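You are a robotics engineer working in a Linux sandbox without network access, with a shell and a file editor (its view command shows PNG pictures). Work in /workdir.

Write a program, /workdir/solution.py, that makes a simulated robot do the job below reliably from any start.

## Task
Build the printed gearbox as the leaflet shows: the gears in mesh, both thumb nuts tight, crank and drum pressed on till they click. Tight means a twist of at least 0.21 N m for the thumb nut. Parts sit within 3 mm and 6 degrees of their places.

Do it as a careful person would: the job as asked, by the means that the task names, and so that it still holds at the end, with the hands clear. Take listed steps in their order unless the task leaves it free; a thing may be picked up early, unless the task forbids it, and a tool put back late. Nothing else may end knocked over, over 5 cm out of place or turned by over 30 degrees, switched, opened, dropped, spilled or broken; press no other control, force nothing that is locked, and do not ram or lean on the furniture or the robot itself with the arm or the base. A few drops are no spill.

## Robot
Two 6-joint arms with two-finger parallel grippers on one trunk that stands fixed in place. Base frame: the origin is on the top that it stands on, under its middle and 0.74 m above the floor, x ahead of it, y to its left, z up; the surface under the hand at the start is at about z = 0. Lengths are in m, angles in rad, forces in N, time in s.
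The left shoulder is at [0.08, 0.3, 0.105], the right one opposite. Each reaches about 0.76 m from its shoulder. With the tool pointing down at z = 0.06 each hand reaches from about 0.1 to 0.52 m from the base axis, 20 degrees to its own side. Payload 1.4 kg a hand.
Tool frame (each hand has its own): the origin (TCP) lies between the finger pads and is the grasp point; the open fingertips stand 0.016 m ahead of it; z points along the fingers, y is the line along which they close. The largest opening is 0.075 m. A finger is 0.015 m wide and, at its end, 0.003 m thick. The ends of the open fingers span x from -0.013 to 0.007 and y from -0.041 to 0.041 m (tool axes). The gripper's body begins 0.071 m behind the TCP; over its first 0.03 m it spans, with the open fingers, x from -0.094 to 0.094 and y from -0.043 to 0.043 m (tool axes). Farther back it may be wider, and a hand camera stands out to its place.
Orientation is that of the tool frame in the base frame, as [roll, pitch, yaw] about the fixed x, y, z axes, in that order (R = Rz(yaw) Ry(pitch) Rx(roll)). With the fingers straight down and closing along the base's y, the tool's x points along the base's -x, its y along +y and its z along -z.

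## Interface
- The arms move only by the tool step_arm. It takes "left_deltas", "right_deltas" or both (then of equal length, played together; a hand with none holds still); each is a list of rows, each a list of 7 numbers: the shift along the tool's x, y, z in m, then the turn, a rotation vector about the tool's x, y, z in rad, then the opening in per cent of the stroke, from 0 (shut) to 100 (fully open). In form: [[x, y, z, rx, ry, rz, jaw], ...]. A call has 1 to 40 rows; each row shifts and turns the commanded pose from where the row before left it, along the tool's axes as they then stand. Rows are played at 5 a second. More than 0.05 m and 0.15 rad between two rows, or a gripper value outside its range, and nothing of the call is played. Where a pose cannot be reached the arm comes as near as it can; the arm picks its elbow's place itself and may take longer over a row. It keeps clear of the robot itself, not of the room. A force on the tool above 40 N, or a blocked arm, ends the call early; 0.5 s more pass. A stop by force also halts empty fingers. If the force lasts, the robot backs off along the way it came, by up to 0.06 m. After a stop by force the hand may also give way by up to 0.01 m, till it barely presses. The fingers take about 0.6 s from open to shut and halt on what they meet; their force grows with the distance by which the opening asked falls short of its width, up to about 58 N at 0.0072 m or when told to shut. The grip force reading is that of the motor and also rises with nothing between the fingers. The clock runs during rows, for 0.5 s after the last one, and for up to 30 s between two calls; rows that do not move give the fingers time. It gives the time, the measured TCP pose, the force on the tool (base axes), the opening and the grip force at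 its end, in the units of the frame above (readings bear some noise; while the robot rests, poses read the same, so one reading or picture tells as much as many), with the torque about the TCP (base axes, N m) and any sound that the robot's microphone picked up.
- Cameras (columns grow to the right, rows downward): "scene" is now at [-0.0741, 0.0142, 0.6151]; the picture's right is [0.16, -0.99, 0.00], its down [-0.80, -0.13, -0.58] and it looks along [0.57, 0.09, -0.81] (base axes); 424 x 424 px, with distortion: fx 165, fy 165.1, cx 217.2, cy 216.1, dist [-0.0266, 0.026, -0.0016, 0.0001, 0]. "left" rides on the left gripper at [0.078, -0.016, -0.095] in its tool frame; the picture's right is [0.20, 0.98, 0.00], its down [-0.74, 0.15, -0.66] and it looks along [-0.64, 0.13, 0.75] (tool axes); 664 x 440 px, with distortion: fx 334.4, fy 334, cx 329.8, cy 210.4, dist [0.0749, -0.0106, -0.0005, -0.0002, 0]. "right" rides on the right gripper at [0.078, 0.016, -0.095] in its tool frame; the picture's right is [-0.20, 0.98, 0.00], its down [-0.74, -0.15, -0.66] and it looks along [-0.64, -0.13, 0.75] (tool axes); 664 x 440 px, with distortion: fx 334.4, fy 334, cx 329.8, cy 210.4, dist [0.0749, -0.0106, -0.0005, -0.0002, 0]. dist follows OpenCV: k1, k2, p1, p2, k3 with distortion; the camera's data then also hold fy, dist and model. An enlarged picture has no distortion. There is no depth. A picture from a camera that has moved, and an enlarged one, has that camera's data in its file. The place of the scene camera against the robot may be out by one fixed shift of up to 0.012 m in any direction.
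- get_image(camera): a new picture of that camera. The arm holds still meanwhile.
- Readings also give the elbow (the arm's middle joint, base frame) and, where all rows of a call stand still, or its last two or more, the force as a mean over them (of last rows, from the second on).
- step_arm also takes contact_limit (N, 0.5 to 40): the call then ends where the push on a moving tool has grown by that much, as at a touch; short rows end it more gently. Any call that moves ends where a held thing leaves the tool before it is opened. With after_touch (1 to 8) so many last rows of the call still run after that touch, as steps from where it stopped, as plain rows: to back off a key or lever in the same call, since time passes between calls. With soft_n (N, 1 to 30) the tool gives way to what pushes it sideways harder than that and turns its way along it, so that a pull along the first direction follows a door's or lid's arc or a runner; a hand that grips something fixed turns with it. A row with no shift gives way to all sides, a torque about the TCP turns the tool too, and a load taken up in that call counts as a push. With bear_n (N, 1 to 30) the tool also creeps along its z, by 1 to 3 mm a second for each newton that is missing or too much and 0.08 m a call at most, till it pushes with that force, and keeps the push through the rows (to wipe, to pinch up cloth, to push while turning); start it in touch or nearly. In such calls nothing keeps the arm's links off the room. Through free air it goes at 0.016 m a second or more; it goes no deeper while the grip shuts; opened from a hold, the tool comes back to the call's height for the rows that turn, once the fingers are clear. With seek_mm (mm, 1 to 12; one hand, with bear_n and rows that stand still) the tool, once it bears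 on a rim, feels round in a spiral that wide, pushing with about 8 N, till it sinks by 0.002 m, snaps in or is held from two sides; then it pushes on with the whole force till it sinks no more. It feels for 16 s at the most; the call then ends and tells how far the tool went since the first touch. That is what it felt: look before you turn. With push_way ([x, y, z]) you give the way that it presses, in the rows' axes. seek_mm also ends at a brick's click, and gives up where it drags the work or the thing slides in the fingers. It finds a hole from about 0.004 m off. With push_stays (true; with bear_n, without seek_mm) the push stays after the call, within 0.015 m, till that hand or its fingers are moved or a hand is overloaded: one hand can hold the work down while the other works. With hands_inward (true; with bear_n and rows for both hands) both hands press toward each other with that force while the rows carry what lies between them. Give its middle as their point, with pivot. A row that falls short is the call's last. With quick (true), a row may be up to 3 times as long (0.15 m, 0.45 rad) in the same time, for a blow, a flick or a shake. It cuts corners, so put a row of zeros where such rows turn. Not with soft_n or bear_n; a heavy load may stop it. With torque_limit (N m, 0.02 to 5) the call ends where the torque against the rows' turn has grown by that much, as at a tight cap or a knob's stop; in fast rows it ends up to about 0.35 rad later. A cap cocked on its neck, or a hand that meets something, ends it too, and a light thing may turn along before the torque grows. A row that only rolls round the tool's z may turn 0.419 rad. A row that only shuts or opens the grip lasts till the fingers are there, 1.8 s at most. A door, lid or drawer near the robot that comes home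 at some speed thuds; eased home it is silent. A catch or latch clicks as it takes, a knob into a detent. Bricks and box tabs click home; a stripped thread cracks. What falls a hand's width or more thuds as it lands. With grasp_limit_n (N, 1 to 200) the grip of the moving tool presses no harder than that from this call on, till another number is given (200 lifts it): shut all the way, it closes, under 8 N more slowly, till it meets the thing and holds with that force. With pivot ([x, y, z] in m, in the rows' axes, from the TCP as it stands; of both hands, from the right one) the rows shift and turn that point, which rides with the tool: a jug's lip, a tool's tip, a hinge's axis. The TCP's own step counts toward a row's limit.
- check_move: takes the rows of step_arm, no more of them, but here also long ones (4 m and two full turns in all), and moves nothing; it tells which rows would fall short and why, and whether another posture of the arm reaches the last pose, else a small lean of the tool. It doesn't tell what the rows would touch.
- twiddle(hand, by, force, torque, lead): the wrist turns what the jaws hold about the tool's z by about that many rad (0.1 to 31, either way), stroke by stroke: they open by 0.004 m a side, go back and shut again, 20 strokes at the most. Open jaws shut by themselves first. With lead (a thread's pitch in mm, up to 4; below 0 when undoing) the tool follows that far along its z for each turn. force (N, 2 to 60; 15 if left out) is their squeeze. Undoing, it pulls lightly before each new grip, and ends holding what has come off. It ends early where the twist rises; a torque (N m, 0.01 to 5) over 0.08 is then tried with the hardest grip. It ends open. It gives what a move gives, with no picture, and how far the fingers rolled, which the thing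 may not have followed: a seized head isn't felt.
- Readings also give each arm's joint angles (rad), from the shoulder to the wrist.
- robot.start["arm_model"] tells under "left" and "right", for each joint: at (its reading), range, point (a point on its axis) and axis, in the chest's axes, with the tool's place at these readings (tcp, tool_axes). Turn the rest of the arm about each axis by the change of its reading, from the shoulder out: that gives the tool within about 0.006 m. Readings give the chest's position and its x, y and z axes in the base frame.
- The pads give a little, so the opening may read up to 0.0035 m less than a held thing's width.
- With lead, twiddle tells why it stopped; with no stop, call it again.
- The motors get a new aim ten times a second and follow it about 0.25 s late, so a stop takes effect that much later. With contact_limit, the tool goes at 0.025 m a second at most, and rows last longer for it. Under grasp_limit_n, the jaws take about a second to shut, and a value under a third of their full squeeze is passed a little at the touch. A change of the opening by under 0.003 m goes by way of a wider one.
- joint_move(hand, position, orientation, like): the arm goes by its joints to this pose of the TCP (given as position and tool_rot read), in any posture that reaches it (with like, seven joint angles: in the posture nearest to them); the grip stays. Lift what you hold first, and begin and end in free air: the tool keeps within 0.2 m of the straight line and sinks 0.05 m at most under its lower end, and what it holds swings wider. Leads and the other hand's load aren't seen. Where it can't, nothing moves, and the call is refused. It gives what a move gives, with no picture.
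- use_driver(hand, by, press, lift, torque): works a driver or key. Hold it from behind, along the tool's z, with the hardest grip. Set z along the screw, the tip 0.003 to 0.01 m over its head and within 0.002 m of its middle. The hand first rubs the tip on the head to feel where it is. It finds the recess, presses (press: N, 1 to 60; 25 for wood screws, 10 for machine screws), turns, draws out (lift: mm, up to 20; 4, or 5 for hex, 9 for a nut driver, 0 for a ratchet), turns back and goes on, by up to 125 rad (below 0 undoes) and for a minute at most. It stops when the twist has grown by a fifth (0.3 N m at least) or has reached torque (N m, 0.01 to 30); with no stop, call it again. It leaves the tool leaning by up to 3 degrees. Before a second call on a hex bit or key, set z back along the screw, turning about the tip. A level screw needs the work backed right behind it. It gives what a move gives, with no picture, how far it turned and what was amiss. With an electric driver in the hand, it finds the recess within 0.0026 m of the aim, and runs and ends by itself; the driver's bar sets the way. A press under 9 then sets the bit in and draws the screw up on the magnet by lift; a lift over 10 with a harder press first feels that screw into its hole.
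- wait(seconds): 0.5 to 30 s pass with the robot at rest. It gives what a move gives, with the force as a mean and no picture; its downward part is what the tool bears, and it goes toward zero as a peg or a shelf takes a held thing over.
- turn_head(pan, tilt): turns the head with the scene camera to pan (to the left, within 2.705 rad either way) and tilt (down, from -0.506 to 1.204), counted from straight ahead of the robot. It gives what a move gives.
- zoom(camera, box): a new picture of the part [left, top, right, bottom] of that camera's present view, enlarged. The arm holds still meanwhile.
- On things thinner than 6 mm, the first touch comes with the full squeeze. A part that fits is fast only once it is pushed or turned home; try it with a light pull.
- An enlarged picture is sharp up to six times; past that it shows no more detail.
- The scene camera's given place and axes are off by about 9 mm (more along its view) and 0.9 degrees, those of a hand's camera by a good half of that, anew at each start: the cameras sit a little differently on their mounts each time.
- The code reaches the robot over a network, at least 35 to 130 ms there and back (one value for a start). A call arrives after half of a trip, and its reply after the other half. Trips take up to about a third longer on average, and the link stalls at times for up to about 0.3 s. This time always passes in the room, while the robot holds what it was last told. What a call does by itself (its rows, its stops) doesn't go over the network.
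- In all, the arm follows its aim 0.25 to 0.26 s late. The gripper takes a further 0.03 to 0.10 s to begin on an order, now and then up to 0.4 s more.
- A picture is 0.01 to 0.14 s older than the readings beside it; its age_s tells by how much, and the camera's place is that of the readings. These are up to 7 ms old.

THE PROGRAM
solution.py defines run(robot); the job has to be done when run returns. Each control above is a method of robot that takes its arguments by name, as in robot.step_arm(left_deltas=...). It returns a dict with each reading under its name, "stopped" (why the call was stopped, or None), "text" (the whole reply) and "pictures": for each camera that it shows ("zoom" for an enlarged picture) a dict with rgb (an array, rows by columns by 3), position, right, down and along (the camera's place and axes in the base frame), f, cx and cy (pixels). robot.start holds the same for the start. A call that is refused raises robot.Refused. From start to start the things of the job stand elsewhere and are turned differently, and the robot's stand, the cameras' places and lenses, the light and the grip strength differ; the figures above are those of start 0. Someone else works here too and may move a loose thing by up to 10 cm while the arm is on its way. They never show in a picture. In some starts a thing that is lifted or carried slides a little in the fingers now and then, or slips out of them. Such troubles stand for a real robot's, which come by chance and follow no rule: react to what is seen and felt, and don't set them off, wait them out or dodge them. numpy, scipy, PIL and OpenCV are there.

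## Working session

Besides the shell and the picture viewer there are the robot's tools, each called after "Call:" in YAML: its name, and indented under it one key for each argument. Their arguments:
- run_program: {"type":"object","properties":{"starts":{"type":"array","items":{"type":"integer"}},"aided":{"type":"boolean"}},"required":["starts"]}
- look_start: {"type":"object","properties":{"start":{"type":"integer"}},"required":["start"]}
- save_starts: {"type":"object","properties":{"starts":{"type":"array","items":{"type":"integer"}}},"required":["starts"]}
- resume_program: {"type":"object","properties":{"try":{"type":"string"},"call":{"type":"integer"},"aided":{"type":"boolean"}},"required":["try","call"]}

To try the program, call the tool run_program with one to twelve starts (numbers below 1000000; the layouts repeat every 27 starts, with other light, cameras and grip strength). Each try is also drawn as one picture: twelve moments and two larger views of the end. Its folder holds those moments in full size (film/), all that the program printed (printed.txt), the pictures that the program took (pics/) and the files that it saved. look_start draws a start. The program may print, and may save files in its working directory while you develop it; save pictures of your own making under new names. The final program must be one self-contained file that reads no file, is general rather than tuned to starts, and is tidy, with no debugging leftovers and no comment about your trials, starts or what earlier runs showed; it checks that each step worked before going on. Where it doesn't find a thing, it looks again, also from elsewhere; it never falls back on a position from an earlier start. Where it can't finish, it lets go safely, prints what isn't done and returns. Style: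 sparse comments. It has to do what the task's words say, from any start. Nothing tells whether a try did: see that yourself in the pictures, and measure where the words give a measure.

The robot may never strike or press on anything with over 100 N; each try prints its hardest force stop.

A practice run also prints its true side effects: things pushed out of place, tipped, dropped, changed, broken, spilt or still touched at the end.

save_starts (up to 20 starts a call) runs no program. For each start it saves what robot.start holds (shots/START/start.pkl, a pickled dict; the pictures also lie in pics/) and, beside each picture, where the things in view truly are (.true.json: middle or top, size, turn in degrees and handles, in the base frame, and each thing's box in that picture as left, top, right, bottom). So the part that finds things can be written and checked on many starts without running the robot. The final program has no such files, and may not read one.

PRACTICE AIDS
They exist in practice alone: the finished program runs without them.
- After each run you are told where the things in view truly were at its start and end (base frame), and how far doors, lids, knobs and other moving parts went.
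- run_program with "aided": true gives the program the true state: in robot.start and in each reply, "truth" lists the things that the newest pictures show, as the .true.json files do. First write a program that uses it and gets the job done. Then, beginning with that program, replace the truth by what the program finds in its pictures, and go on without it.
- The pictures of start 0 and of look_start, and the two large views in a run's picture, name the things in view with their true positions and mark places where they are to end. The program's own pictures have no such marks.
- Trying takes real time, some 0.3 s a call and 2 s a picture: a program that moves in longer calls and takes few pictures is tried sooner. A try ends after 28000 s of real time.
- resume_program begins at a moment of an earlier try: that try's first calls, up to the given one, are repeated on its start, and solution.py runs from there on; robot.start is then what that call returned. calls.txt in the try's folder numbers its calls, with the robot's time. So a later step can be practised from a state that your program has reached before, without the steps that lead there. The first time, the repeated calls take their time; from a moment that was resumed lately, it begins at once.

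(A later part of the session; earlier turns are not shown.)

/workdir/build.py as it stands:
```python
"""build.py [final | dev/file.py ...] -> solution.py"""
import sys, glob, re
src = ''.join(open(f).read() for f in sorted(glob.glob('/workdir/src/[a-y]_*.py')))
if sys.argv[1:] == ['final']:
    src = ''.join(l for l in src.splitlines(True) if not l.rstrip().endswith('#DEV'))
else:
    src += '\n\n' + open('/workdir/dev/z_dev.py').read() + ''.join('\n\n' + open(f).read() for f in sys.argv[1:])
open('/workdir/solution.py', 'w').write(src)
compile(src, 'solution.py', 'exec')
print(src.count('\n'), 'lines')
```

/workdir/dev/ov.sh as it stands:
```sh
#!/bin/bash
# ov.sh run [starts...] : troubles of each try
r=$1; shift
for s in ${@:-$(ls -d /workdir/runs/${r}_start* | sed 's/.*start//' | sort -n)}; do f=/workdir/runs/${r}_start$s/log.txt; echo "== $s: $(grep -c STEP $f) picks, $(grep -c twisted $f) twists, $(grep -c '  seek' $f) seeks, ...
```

```bash
cd /workdir; for s in 0 4 7; do echo "== $s"; grep -e DROPPED -e TRUTH -e RECOVERED -e LOST -e 'SET DOWN' -e TROUBLE -e 'cannot set' runs/033_start$s/log.txt | grep -v "Stopped('dropped')" | cut -c1-105 | awk '{k=$0; sub(/^\[[^]]*\]/,"",k); if (!(k in seen)) print; if (k ~ /DROPPED/) delete seen; seen[k]=1}' | sed 's/ yaw [-0-9.]* lean 1[0-9][0-9].[0-9])//; s/TROUBLE //'; done
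```

```text
== 0
[46 92s] DROPPED crank at (300.9 196.7 150.2
[71 144s] TRUTH crank [0.242, 0.202, 0.009] yaw -131.00 tilt 90
[76 156s] Trouble('the crank is not where it was') 
[320 693s] LOST crank the crank is not where it was
[368 802s] Trouble('the input pinion is not where it was') 
[396 863s] NoWay('there is no free way') 
[413 891s] DROPPED input pinion at (304.1 144.5 130.5
[468 1015s] TRUTH input pinion [0.171, 0.108, 0.011] yaw -24.00 tilt 100
[482 1039s] SET DOWN input pinion (386.1 348.5 16.2 cost 21.74 tool tilt 24.87
[499 1070s] SET DOWN input pinion (386.0 349.0 16.2 cost 21.74 tool tilt 25.64
[512 1090s] Trouble('the input pinion is not where it was') 
[529 1132s] TRUTH input pinion [0.363, 0.337, 0.011] yaw 116.00 tilt 100
[543 1155s] SET DOWN input pinion (195.0 57.0 2.3 yaw 48.4 lean 12.0) cost 6.74 tool tilt 45.33
[567 1199s] RECOVERED input pinion
[567 1199s] SET DOWN input pinion (200.0 60.0 0.0 yaw 0.0 lean 0.0) cost 2.01 tool tilt 0.21
[588 1232s] DROPPED pillar at (282.4 162.9 106.5
[613 1291s] Trouble('no pillar is in reach') 
[867 1878s] LOST pillar no pillar is in reach
[936 2024s] DROPPED output gear at (317.8 83.6 116.4
[961 2079s] TRUTH output gear [0.341, 0.107, 0.022] yaw 180.00 tilt 112
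[966 2092s] Trouble('the output gear is not where it was') 
[1371 3032s] LOST output gear the output gear is not where it was
[1412 3119s] DROPPED winding drum at (403.7 169.3 96.5
[1437 3177s] TRUTH winding drum [0.467, 0.229, 0.009] yaw 114.00 tilt 180
[1455 3207s] RECOVERED winding drum
[1455 3207s] SET DOWN winding drum (140.0 -40.0 0.0 yaw 24.0 lean 0.0) cost 0.97 tool tilt 0.09
[1477 3247s] DROPPED long spacer at (251.6 -193.7 195.6
[1548 3392s] RECOVERED long spacer
[1548 3392s] SET DOWN long spacer (360.0 -300.0 0.0 yaw -48.0 lean 0.0) cost 1.65 tool tilt 7.60
[1572 3434s] DROPPED double gear at (256.6 75.1 100.7
[1586 3442s] TRUTH double gear [0.229, 0.11, 0.017] yaw -145.00 tilt 138
[1600 3496s] SET DOWN double gear (370.9 298.3 27.2 yaw -98.8 lean 90.0) cost 23.28 tool tilt 5.11
[1611 3519s] Trouble('the double gear is not where it was') 
[1636 3580s] TRUTH double gear [0.361, 0.298, 0.027] yaw -98.00 tilt 90
[1650 3606s] SET DOWN double gear (351.0 340.7 27.2 yaw -86.4 lean 90.0) cost 23.33 tool tilt 24.54
[1661 3622s] NoWay('the double gear cannot be taken this way') 
[1676 3649s] SET DOWN double gear (411.0 340.8 27.2 yaw -85.9 lean 90.0) cost 23.63 tool tilt 24.66
[1701 3673s] TRUTH double gear [0.404, 0.338, 0.027] yaw -85.00 tilt 90
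[1715 3727s] SET DOWN double gear (369.7 325.2 27.2 yaw -61.8 lean 90.0) cost 23.37 tool tilt 24.80
[1726 3744s] LOST double gear the double gear is not where it was
[1757 3807s] DROPPED short spacer at (261.8 -189.9 127.1
[1826 3949s] RECOVERED short spacer
[1826 3949s] SET DOWN short spacer (220.0 -60.0 0.0 yaw 96.0 lean 0.0) cost 3.01 tool tilt 7.70
[1848 3985s] DROPPED thumb nut at (337.1 136.4 102.9
[1903 4112s] TRUTH thumb nut [0.396, 0.086, 0.011] yaw 91.00 tilt 47
[1903 4112s] Trouble('no thumb nut is in reach') 
[2074 4510s] Trouble('the thumb nut is not where it was') 
[2311 5066s] LOST thumb nut the thumb nut is not where it was
== 4
[46 91s] DROPPED long spacer at (325.5 -81.7 103.3
[76 150s] RECOVERED long spacer
[76 150s] SET DOWN long spacer (360.0 -300.0 0.0 yaw 72.0 lean 0.0) cost 1.48 tool tilt 0.53
[97 187s] DROPPED double gear at (335.9 259.6 114.1
[157 315s] NoWay('the double gear has been moved') 
[171 340s] RECOVERED double gear
[171 340s] SET DOWN double gear (360.0 320.0 0.0 yaw 24.0 lean 0.0) cost 1.80 tool tilt 8.18
[178 355s] Trouble('no output gear is in reach') 
[205 409s] DROPPED output gear at (371.4 74.4 114.4
[219 414s] TRUTH output gear [0.382, 0.134, 0.024] yaw -171.00 tilt 17
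[223 449s] Trouble('the output gear is not where it was') 
[349 743s] LOST output gear the output gear is not where it was
[374 796s] DROPPED input pinion at (324.8 95.2 118.0
[388 801s] TRUTH input pinion [0.212, 0.118, 0.011] yaw -84.00 tilt 100
[392 836s] NoWay('the input pinion cannot be taken this way') 
[408 862s] SET DOWN input pinion (99.9 127.5 16.2 cost 22.73 tool tilt 25.92
[418 882s] Trouble('the input pinion is not where it was') 
[432 888s] TRUTH input pinion [0.091, 0.098, 0.011] yaw -5.00 tilt 100
[446 938s] SET DOWN input pinion (251.3 245.0 16.2 cost 23.04 tool tilt 25.44
[463 965s] SET DOWN input pinion (5.5 118.2 2.3 yaw -143.4 lean 12.0) cost 13.88 tool tilt 50.03
[486 1007s] RECOVERED input pinion
[486 1007s] SET DOWN input pinion (260.0 240.0 0.0 yaw 48.0 lean 0.0) cost 2.34 tool tilt 0.65
[504 1035s] DROPPED crank at (303.6 86.7 99.9
[532 1087s] RECOVERED crank
[532 1087s] SET DOWN crank (146.0 110.4 0.0 yaw -120.0 lean 0.0) cost 2.26 tool tilt 15.50
[553 1121s] DROPPED thumb nut at (294.7 113.5 98.1
[584 1176s] RECOVERED thumb nut
[584 1176s] SET DOWN thumb nut (380.0 220.0 0.0 yaw 0.0 lean 0.0) cost 1.68 tool tilt 7.84
[602 1207s] DROPPED pillar at (299.5 106.6 110.3
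[616 1212s] TRUTH pillar [0.259, 0.042, 0.007] yaw -4.00 tilt 90
[630 1319s] SET DOWN pillar (101.6 -60.7 0.8 yaw -24.0 lean 6.0) cost 5.99 tool tilt 41.63
[643 1346s] Trouble('the pillar is not where it was') 
[674 1409s] RECOVERED pillar
[674 1409s] SET DOWN pillar (100.0 40.0 0.0 yaw 24.0 lean 0.0) cost 2.62 tool tilt 7.15
[698 1446s] DROPPED short spacer at (286.5 -151.0 106.8
[726 1499s] RECOVERED short spacer
[726 1499s] SET DOWN short spacer (280.0 -160.0 0.0 yaw -72.0 lean 0.0) cost 2.79 tool tilt 0.76
[750 1541s] DROPPED winding drum at (430.0 144.8 98.8
[764 1546s] TRUTH winding drum [0.426, 0.216, 0.014] yaw 8.00 tilt 17
[768 1581s] Trouble('the winding drum is not where it was') 
[894 1879s] NoWay('the winding drum has been moved') 
[908 1899s] SET DOWN winding drum (200.0 -120.0 0.0 yaw -48.0 lean 0.0) cost 1.33 tool tilt 7.90
[915 1913s] Trouble('the winding drum was not well held') 
[931 1933s] RECOVERED winding drum
[931 1933s] SET DOWN winding drum (200.0 -120.0 0.0 yaw 0.0 lean 0.0) cost 1.29 tool tilt 7.92
== 7
[37 74s] NoWay('the output gear has been moved') 
[50 91s] DROPPED output gear at (441.7 176.6 101.6
[78 150s] RECOVERED output gear
[78 150s] SET DOWN output gear (120.0 40.0 0.0 yaw 24.0 lean 0.0) cost 1.80 tool tilt 0.34
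[100 185s] DROPPED pillar at (244.1 30.3 111.3
[128 241s] RECOVERED pillar
[128 241s] SET DOWN pillar (120.0 -40.0 0.0 yaw 0.0 lean 0.0) cost 2.33 tool tilt 6.90
[146 272s] DROPPED crank at (332.9 117.6 96.9
[197 385s] Trouble('no crank is in reach') 
[605 1298s] LOST crank no crank is in reach
[669 1429s] DROPPED winding drum at (356.6 58.9 97.2
[726 1544s] NoWay('the winding drum has been moved') 
[731 1554s] Trouble('the winding drum is not where it was') 
[1178 2486s] LOST winding drum the winding drum is not where it was
[1235 2602s] Trouble('the thumb nut is not where it was') 
[1695 3580s] NoWay('the thumb nut has been moved') 
[1714 3608s] LOST thumb nut the thumb nut is not where it was
[1750 3681s] DROPPED long spacer at (344.4 -0.4 98.2
[1775 3737s] TRUTH long spacer [0.399, -0.028, 0.007] yaw 123.00 tilt 90
[1778 3742s] Trouble('the long spacer is not where it was') 
[2006 4239s] SET DOWN long spacer (371.0 320.5 8.0 yaw -87.6 lean 90.0) cost 19.53 tool tilt 6.71
[2018 4260s] LOST long spacer the long spacer is not where it was
[2056 4337s] DROPPED input pinion at (326.7 112.2 115.7
[2123 4470s] RECOVERED input pinion
[2123 4470s] SET DOWN input pinion (280.0 360.0 0.0 yaw -48.0 lean 0.0) cost 2.40 tool tilt 0.41
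[2147 4506s] DROPPED short spacer at (453.0 -179.7 93.9
[2190 4583s] RECOVERED short spacer
[2190 4583s] SET DOWN short spacer (220.0 0.0 0.0 yaw 48.0 lean 0.0) cost 2.65 tool tilt 15.93
[2210 4616s] DROPPED double gear at (244.1 111.6 104.4
[2251 4703s] RECOVERED double gear
[2251 4703s] SET DOWN double gear (40.0 120.0 0.0 yaw 72.0 lean 0.0) cost 3.16 tool tilt 0.22
```

```bash
cd /workdir; python3 build.py
```

```text
1891 lines
```

Call:
run_program:
  starts: [29,30,32,34,36,38,39,41,42,43]
  aided: true

```text
start 29: the program ran to its end; ended at 1189 s after 718 calls; force stops 0; side effects: none; picture: runs/034_start29/film.png
truly, at the start (base frame, m): gearbox base middle [0.333, 0.077, 0.033], turned -84.0 degrees; pillar middle [0.275, -0.078, 0.017], turned -20.0 degrees; pillar middle [0.399, -0.097, 0.017], turned -90.0 degrees; pillar middle [0.397, -0.182, 0.017], turned 123.0 degrees; pillar middle [0.467, -0.264, 0.017], turned -180.0 degrees; short spacer middle [0.202, -0.248, 0.006], turned 162.0 degrees; short spacer middle [0.079, -0.067, 0.006], turned -113.0 degrees; long spacer middle [0.34, -0.253, 0.011], turned -157.0 degrees; double gear middle [0.225, 0.373, 0.011], turned -79.0 degrees; double gear middle [0.443, 0.387, 0.011], turned 58.0 degrees; input pinion middle [0.492, 0.199, 0.028], turned -80.0 degrees; output gear middle [0.194, 0.102, 0.017], turned 0.0 degrees; gearbox cover middle [0.469, 0.0, 0.004], turned -87.0 degrees; thumb nut middle [0.237, -0.159, 0.007], turned 132.0 degrees; thumb nut middle [0.328, -0.151, 0.007], turned -124.0 degrees; crank middle [0.384, 0.257, 0.015], turned 121.0 degrees
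truly, at the end (base frame, m): gearbox base middle [0.333, 0.077, 0.033], turned -84.0 degrees; pillar middle [0.305, 0.18, 0.029], turned 25.0 degrees; pillar middle [0.326, -0.03, 0.029], turned -162.0 degrees; double gear middle [0.331, 0.096, 0.023], turned -125.0 degrees; double gear middle [0.334, 0.058, 0.034], turned 153.0 degrees; input pinion middle [0.327, 0.134, 0.04], turned 0.0 degrees; output gear middle [0.338, 0.02, 0.051], turned -4.0 degrees; gearbox cover middle [0.332, 0.077, 0.05], turned -84.0 degrees; thumb nut middle [0.305, 0.179, 0.061], turned 27.0 degrees; thumb nut middle [0.36, -0.026, 0.061], turned -127.0 degrees; crank middle [0.328, 0.121, 0.073], turned -84.0 degrees; winding drum middle [0.338, 0.02, 0.067], turned 0.0 degrees; new hot end middle [0.305, -0.33, 0.007], turned -90.0 degrees; print head stand middle [0.315, -0.475, 0.026], turned -90.0 degrees; burnt hot end middle [0.435, -0.365, 0.007], turned -90.0 degrees; cooling fan middle [0.445, -0.45, 0.005], turned -90.0 degrees
The gearbox is built.

start 30: the program ran to its end; ended at 1219 s after 755 calls; force stops 1, the hardest at 40 N; side effects: none; picture: runs/034_start30/film.png
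truly, at the start (base frame, m): gearbox base middle [0.308, 0.159, 0.033], turned -98.0 degrees; pillar middle [0.32, -0.175, 0.017], turned -85.0 degrees; pillar middle [0.149, 0.27, 0.017], turned 113.0 degrees; pillar middle [0.244, -0.015, 0.017], turned 67.0 degrees; pillar middle [0.504, 0.141, 0.017], turned -30.0 degrees; short spacer middle [0.34, -0.033, 0.006], turned -106.0 degrees; short spacer middle [0.517, -0.156, 0.006], turned 152.0 degrees; long spacer middle [0.497, 0.219, 0.011], turned -109.0 degrees; double gear middle [0.244, 0.359, 0.011], turned 67.0 degrees; input pinion middle [0.319, 0.376, 0.028], turned 147.0 degrees; output gear middle [0.396, 0.449, 0.017], turned -91.0 degrees; gearbox cover middle [0.43, 0.135, 0.004], turned -90.0 degrees; thumb nut middle [0.289, -0.019, 0.007], turned 41.0 degrees; thumb nut middle [0.184, 0.051, 0.007], turned 39.0 degrees; crank middle [0.495, 0.307, 0.015], turned 109.0 degrees; winding drum middle [0.433, 0.375, 0.009], turned 92.0 degrees
truly, at the end (base frame, m): gearbox base middle [0.307, 0.159, 0.033], turned -98.0 degrees; pillar middle [0.276, 0.058, 0.029], turned -43.0 degrees; pillar middle [0.305, 0.265, 0.029], turned 57.0 degrees; pillar middle [0.339, 0.26, 0.029], turned 45.0 degrees; long spacer middle [0.299, 0.103, 0.023], turned 8.0 degrees; double gear middle [0.305, 0.14, 0.034], turned -153.0 degrees; double gear middle [0.31, 0.178, 0.023], turned -62.0 degrees; input pinion middle [0.315, 0.215, 0.04], turned 82.0 degrees; output gear middle [0.299, 0.102, 0.051], turned -89.0 degrees; gearbox cover middle [0.308, 0.159, 0.05], turned -98.0 degrees; thumb nut middle [0.306, 0.265, 0.061], turned 61.0 degrees; thumb nut middle [0.309, 0.052, 0.061], turned 121.0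 degrees; crank middle [0.529, 0.213, 0.009], turned 117.0 degrees; winding drum middle [0.433, 0.375, 0.009], turned 92.0 degrees; print head stand middle [0.315, -0.375, 0.026], turned -90.0 degrees; new hot end middle [0.305, -0.23, 0.007], turned -90.0 degrees
Given up: the crank is not where it was. Not done: crank on A, winding drum on D

start 32: the program ran to its end; ended at 1106 s after 641 calls; force stops 0; side effects: none; picture: runs/034_start32/film.png
truly, at the start (base frame, m): gearbox base middle [0.286, 0.081, 0.033], turned -88.0 degrees; pillar middle [0.479, -0.109, 0.017], turned -140.0 degrees; pillar middle [0.251, -0.148, 0.017], turned 178.0 degrees; pillar middle [0.434, -0.12, 0.017], turned 170.0 degrees; pillar middle [0.12, -0.046, 0.017], turned 57.0 degrees; short spacer middle [0.399, -0.204, 0.006], turned -74.0 degrees; long spacer middle [0.368, -0.096, 0.011], turned -22.0 degrees; double gear middle [0.382, 0.448, 0.011], turned -175.0 degrees; double gear middle [0.122, 0.081, 0.011], turned 145.0 degrees; output gear middle [0.366, 0.346, 0.017], turned 25.0 degrees; gearbox cover middle [0.409, 0.12, 0.004], turned -77.0 degrees; thumb nut middle [0.502, -0.067, 0.007], turned 86.0 degrees; thumb nut middle [0.082, -0.113, 0.007], turned 166.0 degrees; winding drum middle [0.445, 0.327, 0.009], turned 35.0 degrees; burnt hot end middle [0.385, -0.315, 0.007], turned -90.0 degrees; cooling fan middle [0.395, -0.4, 0.005], turned -90.0 degrees
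truly, at the end (base frame, m): gearbox base middle [0.286, 0.081, 0.033], turned -88.0 degrees; pillar middle [0.274, -0.025, 0.029], turned -116.0 degrees; pillar middle [0.265, 0.186, 0.029], turned 94.0 degrees; double gear middle [0.287, 0.062, 0.034], turned 36.0 degrees; double gear middle [0.285, 0.1, 0.023], turned 134.0 degrees; input pinion middle [0.284, 0.138, 0.04], turned 80.0 degrees; output gear middle [0.288, 0.024, 0.051], turned 49.0 degrees; gearbox cover middle [0.287, 0.081, 0.05], turned -88.0 degrees; thumb nut middle [0.307, -0.023, 0.061], turned 60.0 degrees; thumb nut middle [0.265, 0.185, 0.061], turned 113.0 degrees; crank middle [0.285, 0.126, 0.073], turned -87.0 degrees; winding drum middle [0.288, 0.024, 0.067], turned -40.0 degrees; new hot end middle [0.255, -0.28, 0.007], turned -90.0 degrees; print head stand middle [0.265, -0.425, 0.026], turned -90.0 degrees; burnt hot end middle [0.385, -0.315, 0.007], turned -90.0 degrees; cooling fan middle [0.395, -0.4, 0.005], turned -90.0 degrees
The gearbox is built.

start 34: the program ran to its end; ended at 1057 s after 630 calls; force stops 0; side effects: none; picture: runs/034_start34/film.png
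truly, at the start (base frame, m): gearbox base middle [0.334, 0.058, 0.033], turned -88.0 degrees; pillar middle [0.164, -0.028, 0.017], turned 106.0 degrees; pillar middle [0.191, -0.132, 0.017], turned 108.0 degrees; pillar middle [0.387, -0.307, 0.017], turned -79.0 degrees; pillar middle [0.422, -0.288, 0.017], turned 174.0 degrees; short spacer middle [0.446, -0.241, 0.006], turned 68.0 degrees; short spacer middle [0.505, -0.15, 0.006], turned -2.0 degrees; long spacer middle [0.443, -0.104, 0.011], turned -162.0 degrees; double gear middle [0.215, 0.123, 0.011], turned -81.0 degrees; double gear middle [0.281, 0.256, 0.011], turned 166.0 degrees; input pinion middle [0.201, 0.048, 0.028], turned 120.0 degrees; output gear middle [0.427, 0.251, 0.017], turned -172.0 degrees; gearbox cover middle [0.456, 0.061, 0.004], turned -94.0 degrees; thumb nut middle [0.234, -0.161, 0.007], turned 0.0 degrees; thumb nut middle [0.376, -0.135, 0.007], turned -57.0 degrees; crank middle [0.357, 0.249, 0.015], turned -119.0 degrees
truly, at the end (base frame, m): gearbox base middle [0.334, 0.058, 0.033], turned -88.0 degrees; pillar middle [0.313, 0.162, 0.029], turned 159.0 degrees; pillar middle [0.321, -0.048, 0.029], turned -121.0 degrees; double gear middle [0.334, 0.039, 0.034], turned -31.0 degrees; double gear middle [0.334, 0.077, 0.023], turned 86.0 degrees; input pinion middle [0.332, 0.115, 0.04], turned 176.0 degrees; output gear middle [0.336, 0.0, 0.051], turned -82.0 degrees; gearbox cover middle [0.334, 0.057, 0.05], turned -88.0 degrees; thumb nut middle [0.313, 0.162, 0.061], turned 7.0 degrees; thumb nut middle [0.355, -0.047, 0.061], turned -70.0 degrees; crank middle [0.333, 0.102, 0.073], turned -87.0 degrees; winding drum middle [0.336, 0.0, 0.067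], turned 100.0 degrees; new hot end middle [0.305, -0.33, 0.007], turned -90.0 degrees; print head stand middle [0.315, -0.475, 0.026], turned -90.0 degrees; burnt hot end middle [0.435, -0.365, 0.007], turned -90.0 degrees
The gearbox is built.

start 36: the program ran to its end; ended at 486 s after 275 calls; force stops 4, the hardest at 64 N; side effects: none; picture: runs/034_start36/film.png
truly, at the start (base frame, m): gearbox base middle [0.289, 0.114, 0.033], turned -97.0 degrees; pillar middle [0.095, 0.075, 0.017], turned -168.0 degrees; pillar middle [0.528, -0.03, 0.017], turned -163.0 degrees; pillar middle [0.243, -0.097, 0.017], turned 173.0 degrees; pillar middle [0.391, 0.209, 0.017], turned -166.0 degrees; short spacer middle [0.171, 0.002, 0.006], turned -108.0 degrees; short spacer middle [0.076, -0.169, 0.006], turned 42.0 degrees; long spacer middle [0.098, 0.024, 0.011], turned 55.0 degrees; double gear middle [0.158, 0.314, 0.011], turned -28.0 degrees; double gear middle [0.173, 0.175, 0.011], turned 55.0 degrees; input pinion middle [0.153, 0.085, 0.028], turned -49.0 degrees; output gear middle [0.275, 0.402, 0.017], turned 53.0 degrees; gearbox cover middle [0.401, -0.067, 0.004], turned -91.0 degrees; thumb nut middle [0.149, -0.101, 0.007], turned -17.0 degrees; thumb nut middle [0.353, -0.266, 0.007], turned 169.0 degrees; crank middle [0.25, 0.327, 0.015], turned -28.0 degrees
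truly, at the end (base frame, m): gearbox base middle [0.295, 0.327, 0.033], turned -34.0 degrees; pillar middle [0.095, 0.075, 0.017], turned -168.0 degrees; pillar middle [0.528, -0.03, 0.017], turned -163.0 degrees; pillar middle [0.243, -0.097, 0.017], turned 173.0 degrees; pillar middle [0.391, 0.209, 0.017], turned -166.0 degrees; short spacer middle [0.076, -0.169, 0.006], turned 42.0 degrees; long spacer middle [0.342, 0.295, 0.023], turned 142.0 degrees; double gear middle [0.158, 0.314, 0.011], turned -28.0 degrees; double gear middle [0.173, 0.175, 0.011], turned 55.0 degrees; input pinion middle [0.153, 0.085, 0.028], turned -49.0 degrees; output gear middle [0.279, 0.431, 0.017], turned 31.0 degrees; gearbox cover middle [0.401, -0.067, 0.004], turned -91.0 degrees; thumb nut middle [0.149, -0.101, 0.007], turned -17.0 degrees; thumb nut middle [0.353, -0.266, 0.007], turned 169.0 degrees; crank middle [0.364, 0.41, 0.015], turned -109.0 degrees; winding drum middle [0.388, 0.342, 0.009], turned 128.0 degrees
Given up: there is no free way. Not done: short spacer on C, input pinion on A, double gear on B, double gear on C, short spacer on B, output gear on D, pillar on threaded 1, pillar on plain 1, pillar on plain 2, pillar on threaded 2, cover on posts, thumb nut on threaded 1, thumb nut on threaded 2, crank on A, winding drum on D

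start 38: the program ran to its end; ended at 1129 s after 688 calls; force stops 0; side effects: none; picture: runs/034_start38/film.png
truly, at the start (base frame, m): gearbox base middle [0.321, 0.039, 0.033], turned -86.0 degrees; pillar middle [0.094, 0.182, 0.017], turned 35.0 degrees; pillar middle [0.236, -0.138, 0.017], turned 116.0 degrees; pillar middle [0.375, -0.193, 0.017], turned -147.0 degrees; pillar middle [0.497, 0.123, 0.017], turned -59.0 degrees; short spacer middle [0.52, -0.231, 0.006], turned 56.0 degrees; long spacer middle [0.29, -0.208, 0.011], turned 23.0 degrees; double gear middle [0.111, -0.027, 0.011], turned 115.0 degrees; double gear middle [0.254, 0.23, 0.011], turned -1.0 degrees; input pinion middle [0.204, 0.158, 0.028], turned 72.0 degrees; output gear middle [0.259, 0.389, 0.017], turned 125.0 degrees; gearbox cover middle [0.421, 0.059, 0.004], turned -89.0 degrees; thumb nut middle [0.477, -0.223, 0.007], turned 80.0 degrees; thumb nut middle [0.368, -0.147, 0.007], turned -98.0 degrees; crank middle [0.475, 0.266, 0.015], turned -35.0 degrees; winding drum middle [0.4, 0.283, 0.009], turned -102.0 degrees
truly, at the end (base frame, m): gearbox base middle [0.321, 0.039, 0.033], turned -86.0 degrees; pillar middle [0.298, 0.143, 0.029], turned 129.0 degrees; pillar middle [0.311, -0.067, 0.029], turned -161.0 degrees; pillar middle [0.331, 0.145, 0.029], turned 28.0 degrees; double gear middle [0.322, 0.02, 0.034], turned 112.0 degrees; double gear middle [0.32, 0.058, 0.023], turned -123.0 degrees; input pinion middle [0.317, 0.096, 0.04], turned 98.0 degrees; output gear middle [0.325, -0.018, 0.051], turned 13.0 degrees; gearbox cover middle [0.321, 0.039, 0.05], turned -86.0 degrees; thumb nut middle [0.345, -0.065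, 0.061], turned 89.0 degrees; thumb nut middle [0.298, 0.143, 0.061], turned 30.0 degrees; crank middle [0.318, 0.084, 0.073], turned -86.0 degrees; winding drum middle [0.325, -0.018, 0.067], turned -39.0 degrees; new hot end middle [0.305, -0.33, 0.007], turned -90.0 degrees; print head stand middle [0.315, -0.475, 0.026], turned -90.0 degrees; burnt hot end middle [0.435, -0.365, 0.007], turned -90.0 degrees
The gearbox is built.

start 39: the program ran to its end; ended at 1144 s after 661 calls; force stops 0; side effects: none; picture: runs/034_start39/film.png
truly, at the start (base frame, m): gearbox base middle [0.227, 0.069, 0.033], turned 166.0 degrees; pillar middle [0.227, -0.204, 0.017], turned -35.0 degrees; pillar middle [0.189, -0.186, 0.017], turned 172.0 degrees; pillar middle [0.387, -0.217, 0.017], turned 0.0 degrees; pillar middle [0.261, -0.079, 0.017], turned -87.0 degrees; short spacer middle [0.491, 0.084, 0.006], turned 179.0 degrees; long spacer middle [0.179, -0.115, 0.011], turned 155.0 degrees; double gear middle [0.307, 0.223, 0.011], turned -75.0 degrees; double gear middle [0.383, 0.335, 0.011], turned -89.0 degrees; input pinion middle [0.26, 0.385, 0.028], turned -89.0 degrees; output gear middle [0.392, 0.214, 0.017], turned 106.0 degrees; gearbox cover middle [0.42, 0.027, 0.004], turned -85.0 degrees; thumb nut middle [0.289, -0.154, 0.007], turned 150.0 degrees; thumb nut middle [0.307, -0.055, 0.007], turned 140.0 degrees; crank middle [0.168, 0.217, 0.015], turned 127.0 degrees; winding drum middle [0.486, 0.272, 0.009], turned -25.0 degrees
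truly, at the end (base frame, m): gearbox base middle [0.227, 0.069, 0.033], turned 166.0 degrees; pillar middle [0.129, 0.111, 0.029], turned 25.0 degrees; pillar middle [0.121, 0.078, 0.029], turned 156.0 degrees; pillar middle [0.325, 0.027, 0.029], turned 78.0 degrees; short spacer middle [0.209, 0.074, 0.018], turned -144.0 degrees; double gear middle [0.246, 0.065, 0.023], turned -91.0 degrees; double gear middle [0.209, 0.074, 0.034], turned -83.0 degrees; input pinion middle [0.282, 0.055, 0.04], turned 177.0 degrees; output gear middle [0.172, 0.083, 0.051], turned 75.0 degrees; gearbox cover middle [0.227, 0.07, 0.05], turned -14.0 degrees; thumb nut middle [0.121, 0.078, 0.061], turned 153.0 degrees; thumb nut middle [0.333, 0.06, 0.061], turned -29.0 degrees; crank middle [0.27, 0.058, 0.073], turned 166.0 degrees; winding drum middle [0.172, 0.083, 0.067], turned -17.0 degrees; new hot end middle [0.305, -0.33, 0.007], turned -90.0 degrees; burnt hot end middle [0.435, -0.365, 0.007], turned -90.0 degrees
The gearbox is built.

start 41: the program ran to its end; ended at 1341 s after 795 calls; force stops 0; side effects: none; picture: runs/034_start41/film.png
truly, at the start (base frame, m): gearbox base middle [0.312, -0.032, 0.033], turned 82.0 degrees; pillar middle [0.23, -0.247, 0.017], turned -95.0 degrees; pillar middle [0.48, -0.239, 0.017], turned -13.0 degrees; pillar middle [0.375, -0.286, 0.017], turned -163.0 degrees; pillar middle [0.509, 0.034, 0.017], turned -132.0 degrees; short spacer middle [0.167, 0.025, 0.006], turned 55.0 degrees; short spacer middle [0.506, -0.082, 0.006], turned 155.0 degrees; long spacer middle [0.219, 0.082, 0.011], turned -172.0 degrees; double gear middle [0.132, -0.129, 0.011], turned 161.0 degrees; double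 gear middle [0.428, 0.377, 0.011], turned -105.0 degrees; output gear middle [0.36, 0.174, 0.017], turned 102.0 degrees; gearbox cover middle [0.441, 0.078, 0.004], turned -90.0 degrees; thumb nut middle [0.209, -0.146, 0.007], turned -85.0 degrees; thumb nut middle [0.354, -0.222, 0.007], turned 17.0 degrees; crank middle [0.354, 0.347, 0.015], turned -36.0 degrees; winding drum middle [0.186, 0.141, 0.009], turned -171.0 degrees
truly, at the end (base frame, m): gearbox base middle [0.316, -0.032, 0.033], turned 81.0 degrees; pillar middle [0.282, -0.133, 0.029], turned 49.0 degrees; pillar middle [0.316, 0.074, 0.029], turned 177.0 degrees; double gear middle [0.313, -0.051, 0.023], turned -171.0 degrees; double gear middle [0.319, -0.013, 0.034], turned 171.0 degrees; input pinion middle [0.306, -0.089, 0.04], turned -135.0 degrees; output gear middle [0.325, 0.025, 0.051], turned 36.0 degrees; gearbox cover middle [0.316, -0.032, 0.05], turned -99.0 degrees; thumb nut middle [0.316, -0.138, 0.061], turned -107.0 degrees; thumb nut middle [0.316, 0.074, 0.061], turned 131.0 degrees; crank middle [0.308, -0.076, 0.073], turned 81.0 degrees; winding drum middle [0.325, 0.025, 0.067], turned 138.0 degrees; new hot end middle [0.305, -0.33, 0.007], turned -90.0 degrees; print head stand middle [0.315, -0.475, 0.026], turned -90.0 degrees; burnt hot end middle [0.435, -0.365, 0.007], turned -90.0 degrees; cooling fan middle [0.445, -0.45, 0.005], turned -90.0 degrees
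The gearbox is built.

start 42: the program ran to its end; ended at 1101 s after 641 calls; force stops 0; side effects: none; picture: runs/034_start42/film.png
truly, at the start (base frame, m): gearbox base middle [0.208, 0.066, 0.033], turned 176.0 degrees; pillar middle [0.397, -0.029, 0.017], turned 53.0 degrees; pillar middle [0.38, 0.042, 0.017], turned 33.0 degrees; pillar middle [0.304, -0.107, 0.017], turned 127.0 degrees; pillar middle [0.239, -0.137, 0.017], turned -58.0 degrees; short spacer middle [0.391, -0.225, 0.006], turned 50.0 degrees; long spacer middle [0.386, 0.13, 0.011], turned -122.0 degrees; double gear middle [0.24, 0.253, 0.011], turned -78.0 degrees; double gear middle [0.392, 0.293, 0.011], turned -118.0 degrees; input pinion middle [0.319, 0.197, 0.028], turned -65.0 degrees; output gear middle [0.487, 0.263, 0.017], turned 55.0 degrees; gearbox cover middle [0.473, 0.061, 0.004], turned -87.0 degrees; thumb nut middle [0.216, -0.048, 0.007], turned -94.0 degrees; thumb nut middle [0.541, -0.133, 0.007], turned 89.0 degrees; crank middle [0.275, 0.321, 0.015], turned -23.0 degrees; winding drum middle [0.39, 0.213, 0.009], turned -21.0 degrees
truly, at the end (base frame, m): gearbox base middle [0.208, 0.066, 0.033], turned 176.0 degrees; pillar middle [0.102, 0.057, 0.029], turned 43.0 degrees; pillar middle [0.104, 0.091, 0.029], turned 163.0 degrees; long spacer middle [0.152, 0.071, 0.023], turned -62.0 degrees; double gear middle [0.227, 0.064, 0.023], turned -103.0 degrees; input pinion middle [0.265, 0.062, 0.04], turned 163.0 degrees; output gear middle [0.151, 0.071, 0.051], turned 129.0 degrees; gearbox cover middle [0.209, 0.067, 0.05], turned -4.0 degrees; thumb nut middle [0.314, 0.075, 0.061], turned -164.0 degrees; thumb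 nut middle [0.102, 0.057, 0.061], turned 124.0 degrees; crank middle [0.253, 0.063, 0.073], turned 176.0 degrees; winding drum middle [0.151, 0.07, 0.067], turned -58.0 degrees; new hot end middle [0.305, -0.28, 0.007], turned -90.0 degrees; print head stand middle [0.315, -0.425, 0.026], turned -90.0 degrees; burnt hot end middle [0.435, -0.315, 0.007], turned -90.0 degrees; cooling fan middle [0.445, -0.4, 0.005], turned -90.0 degrees
The gearbox is built.

start 43: the program ran to its end; ended at 129 s after 143 calls; force stops 0; side effects: none; picture: runs/034_start43/film.png
truly, at the start (base frame, m): gearbox base middle [0.338, 0.229, 0.033], turned -91.0 degrees; pillar middle [0.19, 0.199, 0.017], turned -113.0 degrees; pillar middle [0.43, 0.016, 0.017], turned -116.0 degrees; pillar middle [0.302, 0.061, 0.017], turned -129.0 degrees; pillar middle [0.258, 0.109, 0.017], turned 92.0 degrees; short spacer middle [0.351, 0.057, 0.006], turned -107.0 degrees; short spacer middle [0.072, 0.034, 0.006], turned -128.0 degrees; long spacer middle [0.178, 0.243, 0.011], turned -27.0 degrees; double gear middle [0.394, 0.542, 0.011], turned -35.0 degrees; input pinion middle [0.496, 0.208, 0.028], turned 111.0 degrees; output gear middle [0.332, 0.419, 0.017], turned -12.0 degrees; gearbox cover middle [0.43, 0.235, 0.004], turned -90.0 degrees; thumb nut middle [0.344, -0.01, 0.007], turned -24.0 degrees; thumb nut middle [0.496, 0.113, 0.007], turned 51.0 degrees; crank middle [0.153, 0.594, 0.015], turned -58.0 degrees; winding drum middle [0.483, 0.466, 0.009], turned -176.0 degrees
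truly, at the end (base frame, m): gearbox base middle [0.338, 0.229, 0.033], turned -91.0 degrees; pillar middle [0.19, 0.199, 0.017], turned -113.0 degrees; pillar middle [0.43, 0.016, 0.017], turned -116.0 degrees; pillar middle [0.302, 0.061, 0.017], turned -129.0 degrees; pillar middle [0.258, 0.109, 0.017], turned 92.0 degrees; short spacer middle [0.351, 0.057, 0.006], turned -107.0 degrees; short spacer middle [0.072, 0.034, 0.006], turned -128.0 degrees; long spacer middle [0.178, 0.243, 0.011], turned -27.0 degrees; double gear middle [0.394, 0.542, 0.011], turned -35.0 degrees; double gear middle [0.237, 0.428, 0.011], turned 9.0 degrees; input pinion middle [0.496, 0.208, 0.028], turned 111.0 degrees; output gear middle [0.332, 0.419, 0.017], turned -12.0 degrees; gearbox cover middle [0.43, 0.235, 0.004], turned -90.0 degrees; thumb nut middle [0.344, -0.01, 0.007], turned -24.0 degrees; thumb nut middle [0.496, 0.113, 0.007], turned 51.0 degrees; crank middle [0.153, 0.594, 0.015], turned -58.0 degrees
Given up: the base is out of reach. Not done: long spacer on D, short spacer on C, input pinion on A, double gear on B, double gear on C, short spacer on B, output gear on D, pillar on threaded 1, pillar on plain 1, pillar on plain 2, pillar on threaded 2, cover on posts, thumb nut on threaded 1, thumb nut on threaded 2, crank on A, winding drum on D
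```

```bash
cd /workdir; sed -i 's/, \$(grep -c .  seek. \$f) seeks, \$(tail -1 \$f)/, $(grep -c "  over" $f) hops, $(grep -e DONE -e FAILED $f)/' dev/ov.sh; N=12 W=150 dev/ov.sh 034 2>&1 | cut -c1-170
```

```text
== 29: 18 picks, 0 twists, 38 hops, [717 1188s] DONE real 1407.11
[140 213s] NoWay('the double gear cannot be taken this way') 
[183 271s] SET DOWN double gear (140.0 0.0 0.0 yaw 96.0 lean 0.0) cost 2.00 tool tilt 32.01
== 30: 26 picks, 0 twists, 17 hops, [754 1219s] FAILED real 1540.71
[145 223s] SET DOWN double gear (280.0 420.0 0.0 yaw 24.0 lean 0.0) cost 2.19 tool tilt 32.29
[216 322s]     {} stopped in row 12 (left hand): the held thing left the tool heard: thud
[216 322s] Stopped('stopped in row 12 (left hand): the held thing left the tool') 
[471 806s]     {'torque_limit': 0.24} stopped in row 3 (left hand): the force on the tool passed its limit at 40 N (the readings are from after the st
[595 1096s]     {} stopped in row 8 (left hand): the held thing left the tool 
[595 1096s] Stopped('stopped in row 8 (left hand): the held thing left the tool') 
[613 1109s] Trouble('the crank is not where it was') 
== 32: 18 picks, 0 twists, 23 hops, [640 1106s] DONE real 1420.60
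[155 231s] SET DOWN double gear (160.0 20.0 0.0 yaw -168.0 lean 0.0) cost 1.72 tool tilt 42.16
[579 1026s] SET DOWN crank (161.3 8.0 0.0 yaw 96.0 lean 0.0) cost 1.32 tool tilt 32.26
== 34: 17 picks, 0 twists, 21 hops, [629 1056s] DONE real 1377.84
[114 172s] Trouble('the double gear is not where it was') 
== 36: 18 picks, 9 twists, 10 hops, [274 486s] FAILED real 766.47
[33 46s] NoWay('there is no free way') 
[62 109s] Trouble('the short spacer is not where it was') 
[195 319s] Trouble('the short spacer does not go on') 
[209 324s] search for ['short spacer']
[211 350s]     {} stopped in row 15 (left hand): the arm was blocked the left upper arm leant on something, up to 45 N / hardest press of base, trunk 
[211 350s] search for ['short spacer']
[235 404s]     {} stopped in row 9 (right hand): the force on the tool passed its limit at 50 N (the readings are from after the stop) (hand on the ro
[235 404s] Stopped("stopped in row 9 (right hand): the force on the tool passed its limit at 50 N (the readings are from after the stop) (hand on the 
[240 414s]     {} stopped in row 4 (left hand): the arm was blocked (upper arm on something outside) the left upper arm leant on something, up to 67 N
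[240 414s] Stopped('stopped in row 4 (left hand): the arm was blocked (upper arm on something outside)') 
[242 416s] NoWay('there is no free way') 
[247 429s]     {} stopped in row 29 (right hand): the force on the tool passed its limit at 49 N (the readings are from after the stop) (hand on the r
== 38: 17 picks, 0 twists, 31 hops, [687 1128s] DONE real 1385.73
[374 511s] NoWay('the cover has been moved') 
== 39: 16 picks, 0 twists, 19 hops, [660 1144s] DONE real 1434.90
[32 48s] search for ['pillar']
[335 498s] Trouble('no pillar is in reach') 
== 41: 30 picks, 0 twists, 24 hops, [794 1341s] DONE real 1625.57
[66 120s] NoWay('the short spacer has been moved') 
[93 156s] NoWay('the input pinion has been moved') 
[156 245s] NoWay('the double gear has been moved') 
[388 552s]     {} stopped in row 9 (right hand): the held thing left the tool 
[388 552s] Stopped('stopped in row 9 (right hand): the held thing left the tool') 
[407 567s] NoWay('the thumb nut has been moved') 
[558 887s] SET DOWN thumb nut (160.0 -0.0 14.0 yaw -96.9 lean 180.0) cost 36.76 tool tilt 24.78
[560 916s]     {} stopped in row 10 (right hand): the held thing left the tool heard: thud
[560 916s] Stopped('stopped in row 10 (right hand): the held thing left the tool') 
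[579 930s] NoWay('the thumb nut has been moved') 
[723 1239s] Trouble('the thumb nut does not screw down') 
== 42: 18 picks, 0 twists, 19 hops, [640 1101s] DONE real 1442.25
[36 88s] Trouble('the long spacer is not where it was') 
== 43: 0 picks, 0 twists, 0 hops, [142 128s] FAILED real 386.00
[12 7s] NoWay('the base is out of reach') 
[12 7s] Trouble(NoWay('the base is out of reach')) 
[26 18s] NoWay('the base is out of reach') 
[26 18s] Trouble(NoWay('the base is out of reach')) 
[40 29s] NoWay('the base is out of reach') 
[40 29s] Trouble(NoWay('the base is out of reach')) 
[54 41s] NoWay('the base is out of reach') 
[54 41s] Trouble(NoWay('the base is out of reach')) 
[68 54s] NoWay('the base is out of reach') 
[68 54s] Trouble(NoWay('the base is out of reach')) 
[82 67s] NoWay('the base is out of reach') 
[82 67s] Trouble(NoWay('the base is out of reach')) 
```

```bash
cd /workdir && sed -n '/STEP short spacer C/,$p' runs/034_start36/log.txt | grep -v -e stock | cut -c1-200 | head -50
```

```text
[58 103s] STEP short spacer C left cost 2.13 tilt 0.00 (171.1 2.7 0.0 yaw -0.3 lean 0.0)
[59 103s]   travel left stops 2 lack 0.00
[61 109s]   sight short spacer score 0.00 share 0.03 moved [ 23.5 -15.1   0.1] (194.6 -12.4 0.1 yaw -0.4 lean 0.0) truth [199. -50.   6.] err [-4.4 37.6 -0.4] yaw -123.0 tilt 0
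[62 109s] TROUBLE Trouble('the short spacer is not where it was') 
[63 109s]   travel left stops 2 lack 0.00
[65 115s]   travel right stops 2 lack 0.00
[76 116s] STEP short spacer C left cost 2.29 tilt 0.00 (201.3 -48.9 0.0 yaw 0.3 lean 0.0)
[77 116s]   travel left stops 2 lack 0.00
[79 146s]   sight short spacer score 0.93 share 1.00 moved [ 2.3 -0.6 -0.2] (203.6 -49.5 -0.2 yaw -0.8 lean 0.4) truth [199. -50.   6.] err [ 4.6  0.4 -0.7] yaw -123.0 tilt 0
[81 148s]   sight short spacer score 0.91 share 1.00 moved [-0.4  0.4  0.3] (202.9 -49.2 0.1 yaw -1.9 lean 0.1) truth [199. -50.   6.] err [ 3.9  0.8 -0.4] yaw -123.0 tilt 0
[83 151s]   grasp miss [-0.1 -0.3 -0.3]
[84 152s]   gap 14.40 of 16
[86 153s]   travel left stops 2 lack 0.00
[88 159s]   held short spacer share 0.95 n 63 support 0.31 moved [ 0.   0.1 -1.3 -0.6 -0.1  0.7] lean 0.34 truth [286.  94.  72.] err [ 0.9  1.5 -1.1] yaw -12.0 tilt 1
[89 159s]   base left sigma [0.5 0.5 0.5 1.8 1.8 1.5] share 0.81 support 0.60 n 449 miss [-0.   0.1  0.1 -0.6 -0.4 -0.7]
[94 166s]   over [ 0.5  0.  44.5] aim [0. 0. 0.] 0.00
[95 166s]   true truth [286.  95.  62.] err [ 1.7  1.2 -0.5] yaw -11.0 tilt 0 truth [289. 114.  33.] err [ 0.3  1.1 -0.6] yaw -97.0 tilt 0
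[96 167s]   lower 35.50 height 35.31 [ 0.5  0.3 35.3] F [-0.6  0.4  1.6]
[97 169s]   lower 23.50 height 23.23 [-0.2  0.4 23.2] F [-0.1  0.2  1.8]
[98 170s]   lower 11.50 height 12.23 [-0.1 -0.3 12. ] F [0.4 1.  0.7]
[99 172s]   lower -2.50 height 6.97 [-1.7  1.1  4.5] F [ 3.8 -3.4 21.1]
[100 175s]   twisted -2.50 height 7.65 [-0.2  0.7  5. ] F [ 1.6 -2.1 19.2]
[106 184s]   over [ 3.4 -2.5 44.5] aim [0. 0. 0.] 0.00
[107 184s]   true truth [290.  91.  53.] err [0.  2.6 8.3] yaw -11.0 tilt 1 truth [292. 110.  68.] err [ -2.7   5.1 -35.6] yaw -96.0 tilt 1
[108 185s]   lower 35.50 height 35.18 [ 2.7 -2.7 35.2] F [  0.5   0.5 -16.2]
[109 187s]   lower 23.50 height 23.15 [ 2.  -3.  23.1] F [ -0.1   0.1 -15.2]
[110 189s]   lower 11.50 height 11.32 [ 2.8 -2.5 11.3] F [ -0.5  -0.6 -15.6]
[111 190s]   lower -2.50 height 8.75 [ 2.4 -1.9  5.8] F [ 1.5 -3.  11.2]
[112 194s]   twisted -2.50 height 9.64 [ 0.5 -1.9  6.5] F [ 2.7 -4.9  8.1]
[118 202s]   over [ 1.9 -1.7 44.1] aim [0. 0. 0.] 0.00
[119 202s]   true truth [290.  92.  53.] err [-1.   2.6  8.1] yaw -7.0 tilt 1 truth [293. 110.  69.] err [ -3.7   5.1 -36.6] yaw -96.0 tilt 1
[120 203s]   lower 35.50 height 35.40 [ 1.6 -1.9 35.4] F [  0.2  -0.4 -16.3]
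[121 205s]   lower 23.50 height 22.97 [ 2.9 -1.  23. ] F [ -1.2  -0.3 -16.3]
[122 207s]   lower 11.50 height 10.89 [ 1.8 -1.9 10.9] F [ -0.1  -0.1 -16.3]
[123 208s]   lower -2.50 height 9.27 [ 0.8 -1.   6.2] F [ 0.  -1.8 11.1]
[124 212s]   twisted -2.50 height 9.25 [-0.3 -1.   6.2] F [ 2.4 -4.5  8.4]
[130 220s]   over [ 2.4 -1.9 44.2] aim [0. 0. 0.] 0.00
[131 220s]   true truth [291.  91.  54.] err [-1.7  3.4  7.3] yaw -5.0 tilt 0 truth [294. 110.  69.] err [ -4.7   5.1 -36.6] yaw -96.0 tilt 1
[132 221s]   lower 35.50 height 34.74 [ 2.5 -1.8 34.7] F [ -1.4   1.3 -16.9]
[133 223s]   lower 23.50 height 23.91 [ 1.8 -2.6 23.8] F [  0.3   0.1 -16.3]
[134 224s]   lower 11.50 height 11.42 [ 2.1 -1.8 11.4] F [  0.2   0.3 -15.7]
[135 226s]   lower -2.50 height 8.96 [ 2.1 -1.   6. ] F [ 3.  -5.7 10.6]
[136 229s]   twisted -2.50 height 9.24 [ 2.  -1.2  6.2] F [ 2.6 -3.9  8.2]
[142 238s]   over [ 2.2 -1.8 44. ] aim [0. 0. 0.] -0.00
[143 238s]   true truth [291.  91.  53.] err [-1.9  3.6  8. ] yaw 1.0 tilt 1 truth [294. 110.  69.] err [ -4.7   5.1 -36.6] yaw -95.0 tilt 1
[144 239s]   lower 35.50 height 35.18 [ 1.9 -1.5 35.2] F [  0.    0.  -16.3]
[145 241s]   lower 23.50 height 22.99 [ 2.4 -1.8 23. ] F [  0.3  -0.5 -16.2]
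[146 242s]   lower 11.50 height 11.30 [ 2.4 -1.9 11.3] F [  0.1  -0.2 -16.3]
[147 244s]   lower -2.50 height 8.75 [ 2.1 -2.   5.8] F [ 0.1 -2.7 11.7]
[148 247s]   twisted -2.50 height 9.36 [ 2.2 -2.1  6.3] F [ 1.7 -5.   6.9]
```

```bash
cd /workdir && for s in 30 41; do echo "== $s"; grep -B7 -A4 'step_arm.*left the tool' runs/034_start$s/log.txt | grep -v -e stock -e TROUBLE -e '  base' | cut -c1-175; done; grep -h -e '  held' runs/034_start*/log.txt | awk '{s=$0; sub(/.*moved \[/,"",s); sub(/\].*/,"",s); split(s,a," "); if (a[1]^2+a[2]^2>9 || a[4]^2+a[5]^2+a[6]^2>10) print}' | cut -c1-170
```

```text
== 30
[205 302s]   travel right stops 2 lack 0.00
[207 308s]   travel left stops 2 lack 0.00
[209 312s]   sight output gear score 0.84 share 0.91 moved [ 4.7  2.5 -1.8] (397.3 453.5 -1.8 yaw 8.2 lean 0.8) truth [396. 449.  17.] err [ 1.4  4.3 -1.8] yaw -91.0 tilt 0
[211 314s]   sight output gear score 0.90 share 0.91 moved [-2.1 -0.1  0.1] (394.9 453.3 -1.6 yaw 8.2 lean 0.9) truth [396. 449.  17.] err [-1.   4.1 -1.6] yaw -91.0 tilt 0
[212 316s]   grasp miss [-0.3 -0.4  0.7]
[213 317s]   gap 14.50 of 16
[215 319s]   travel left stops 3 lack 0.00
[216 322s]    < step_arm {} stopped in row 12 (left hand): the held thing left the tool; the commanded pose is now the measured one heard: thud
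[218 323s]   travel left stops 2 lack 0.00
[220 326s]   travel right stops 2 lack 0.00
--
[581 1078s] STEP crank A left cost 1.99 tilt 0.00 (498.2 299.5 0.0 yaw 109.7 lean 0.0)
[582 1078s]   travel left stops 2 lack 0.00
[584 1082s]   sight crank score 0.89 share 1.00 moved [ 0.3 -0.5 -3.3] (498.5 299.0 -3.3 yaw 108.9 lean 1.5) truth [495. 307.  15.] err [-0.2  3.  -3. ] yaw 109.0 tilt 0
[586 1084s]   sight crank score 0.90 share 0.97 moved [-1.1 -0.7 -0.1] (497.5 298.3 -3.2 yaw 108.9 lean 1.0) truth [495. 307.  15.] err [-1.3  2.5 -3. ] yaw 109.0 tilt 0
[591 1090s]   grasp miss [0.2 1.  0.8]
[592 1092s]   gap 20.40 of 22
[594 1094s]   travel left stops 2 lack 0.00
[595 1096s]    < step_arm {} stopped in row 8 (left hand): the held thing left the tool; the commanded pose is now the measured one 
[597 1097s]   travel left stops 2 lack 0.00
[599 1102s]   travel right stops 2 lack 0.00
== 41
[376 533s]   travel left stops 2 lack 0.00
[378 539s]   travel right stops 2 lack 0.00
[380 542s]   sight thumb nut score 0.93 share 0.85 moved [-6.7  4.4 -1.9] (350.6 -212.2 -1.9 yaw 1.3 lean 0.2) truth [ 354. -222.    7.] err [-3.4  9.8 -1.9] yaw 17.0 tilt 0
[382 544s]   sight thumb nut score 0.93 share 0.85 moved [ 0.3 -1.1  0.7] (351.0 -213.4 -1.1 yaw 1.2 lean 0.2) truth [ 354. -222.    7.] err [-3.   8.6 -1.1] yaw 17.0 tilt 0
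[384 547s]   grasp miss [-0.8  0.  -1.1]
[385 548s]   gap 26.30 of 28
[387 550s]   travel right stops 2 lack 0.00
[388 552s]    < step_arm {} stopped in row 9 (right hand): the held thing left the tool; the commanded pose is now the measured one 
[389 552s]   travel left stops 2 lack 0.00
[392 554s]   travel right stops 2 lack 0.00
--
[549 875s]   travel right stops 2 lack 0.00
[552 880s]   sight thumb nut score 0.93 share 0.89 moved [-0.8 -0.4  0.4] (361.3 -244.1 12.8 yaw 175.0 lean 179.3) truth [ 364. -253.    7.] err [-2.8  8.9 -1.2] yaw 16.0 tilt
[555 882s]   sight thumb nut score 0.94 share 0.89 moved [-0.1 -0.5  0.2] (361.2 -244.5 13.0 yaw 174.9 lean 179.2) truth [ 364. -253.    7.] err [-2.9  8.4 -1. ] yaw 16.0 tilt
[556 885s]   grasp miss [0.7 0.1 0.2]
[557 886s]   gap 26.60 of 28
[558 887s] SET DOWN thumb nut (160.0 -0.0 14.0 yaw -96.9 lean 180.0) cost 36.76 tool tilt 24.78
[559 887s]   travel right stops 3 lack 0.00
[560 916s]    < step_arm {} stopped in row 10 (right hand): the held thing left the tool; the commanded pose is now the measured one heard: thud
[561 916s]   travel left stops 2 lack 0.00
[564 918s]   travel right stops 2 lack 0.00
[330 469s]   held pillar share 0.92 n 89 support 0.54 moved [ 0.3 -0.9  1.2 -1.1  2.3 -2.3] lean 0.90 truth [337. 183.  79.] err [-16.3  12.5   0.3] yaw -57.0 tilt 1
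[581 1001s]   held crank share 0.90 n 134 support 0.74 moved [-0.  -0.1 -9.6  3.7 -1.5 -0. ] lean 0.73 truth [329.  97.  97.] err [ 0.5  7.3 -0.4] yaw -98.0 tilt 1
```

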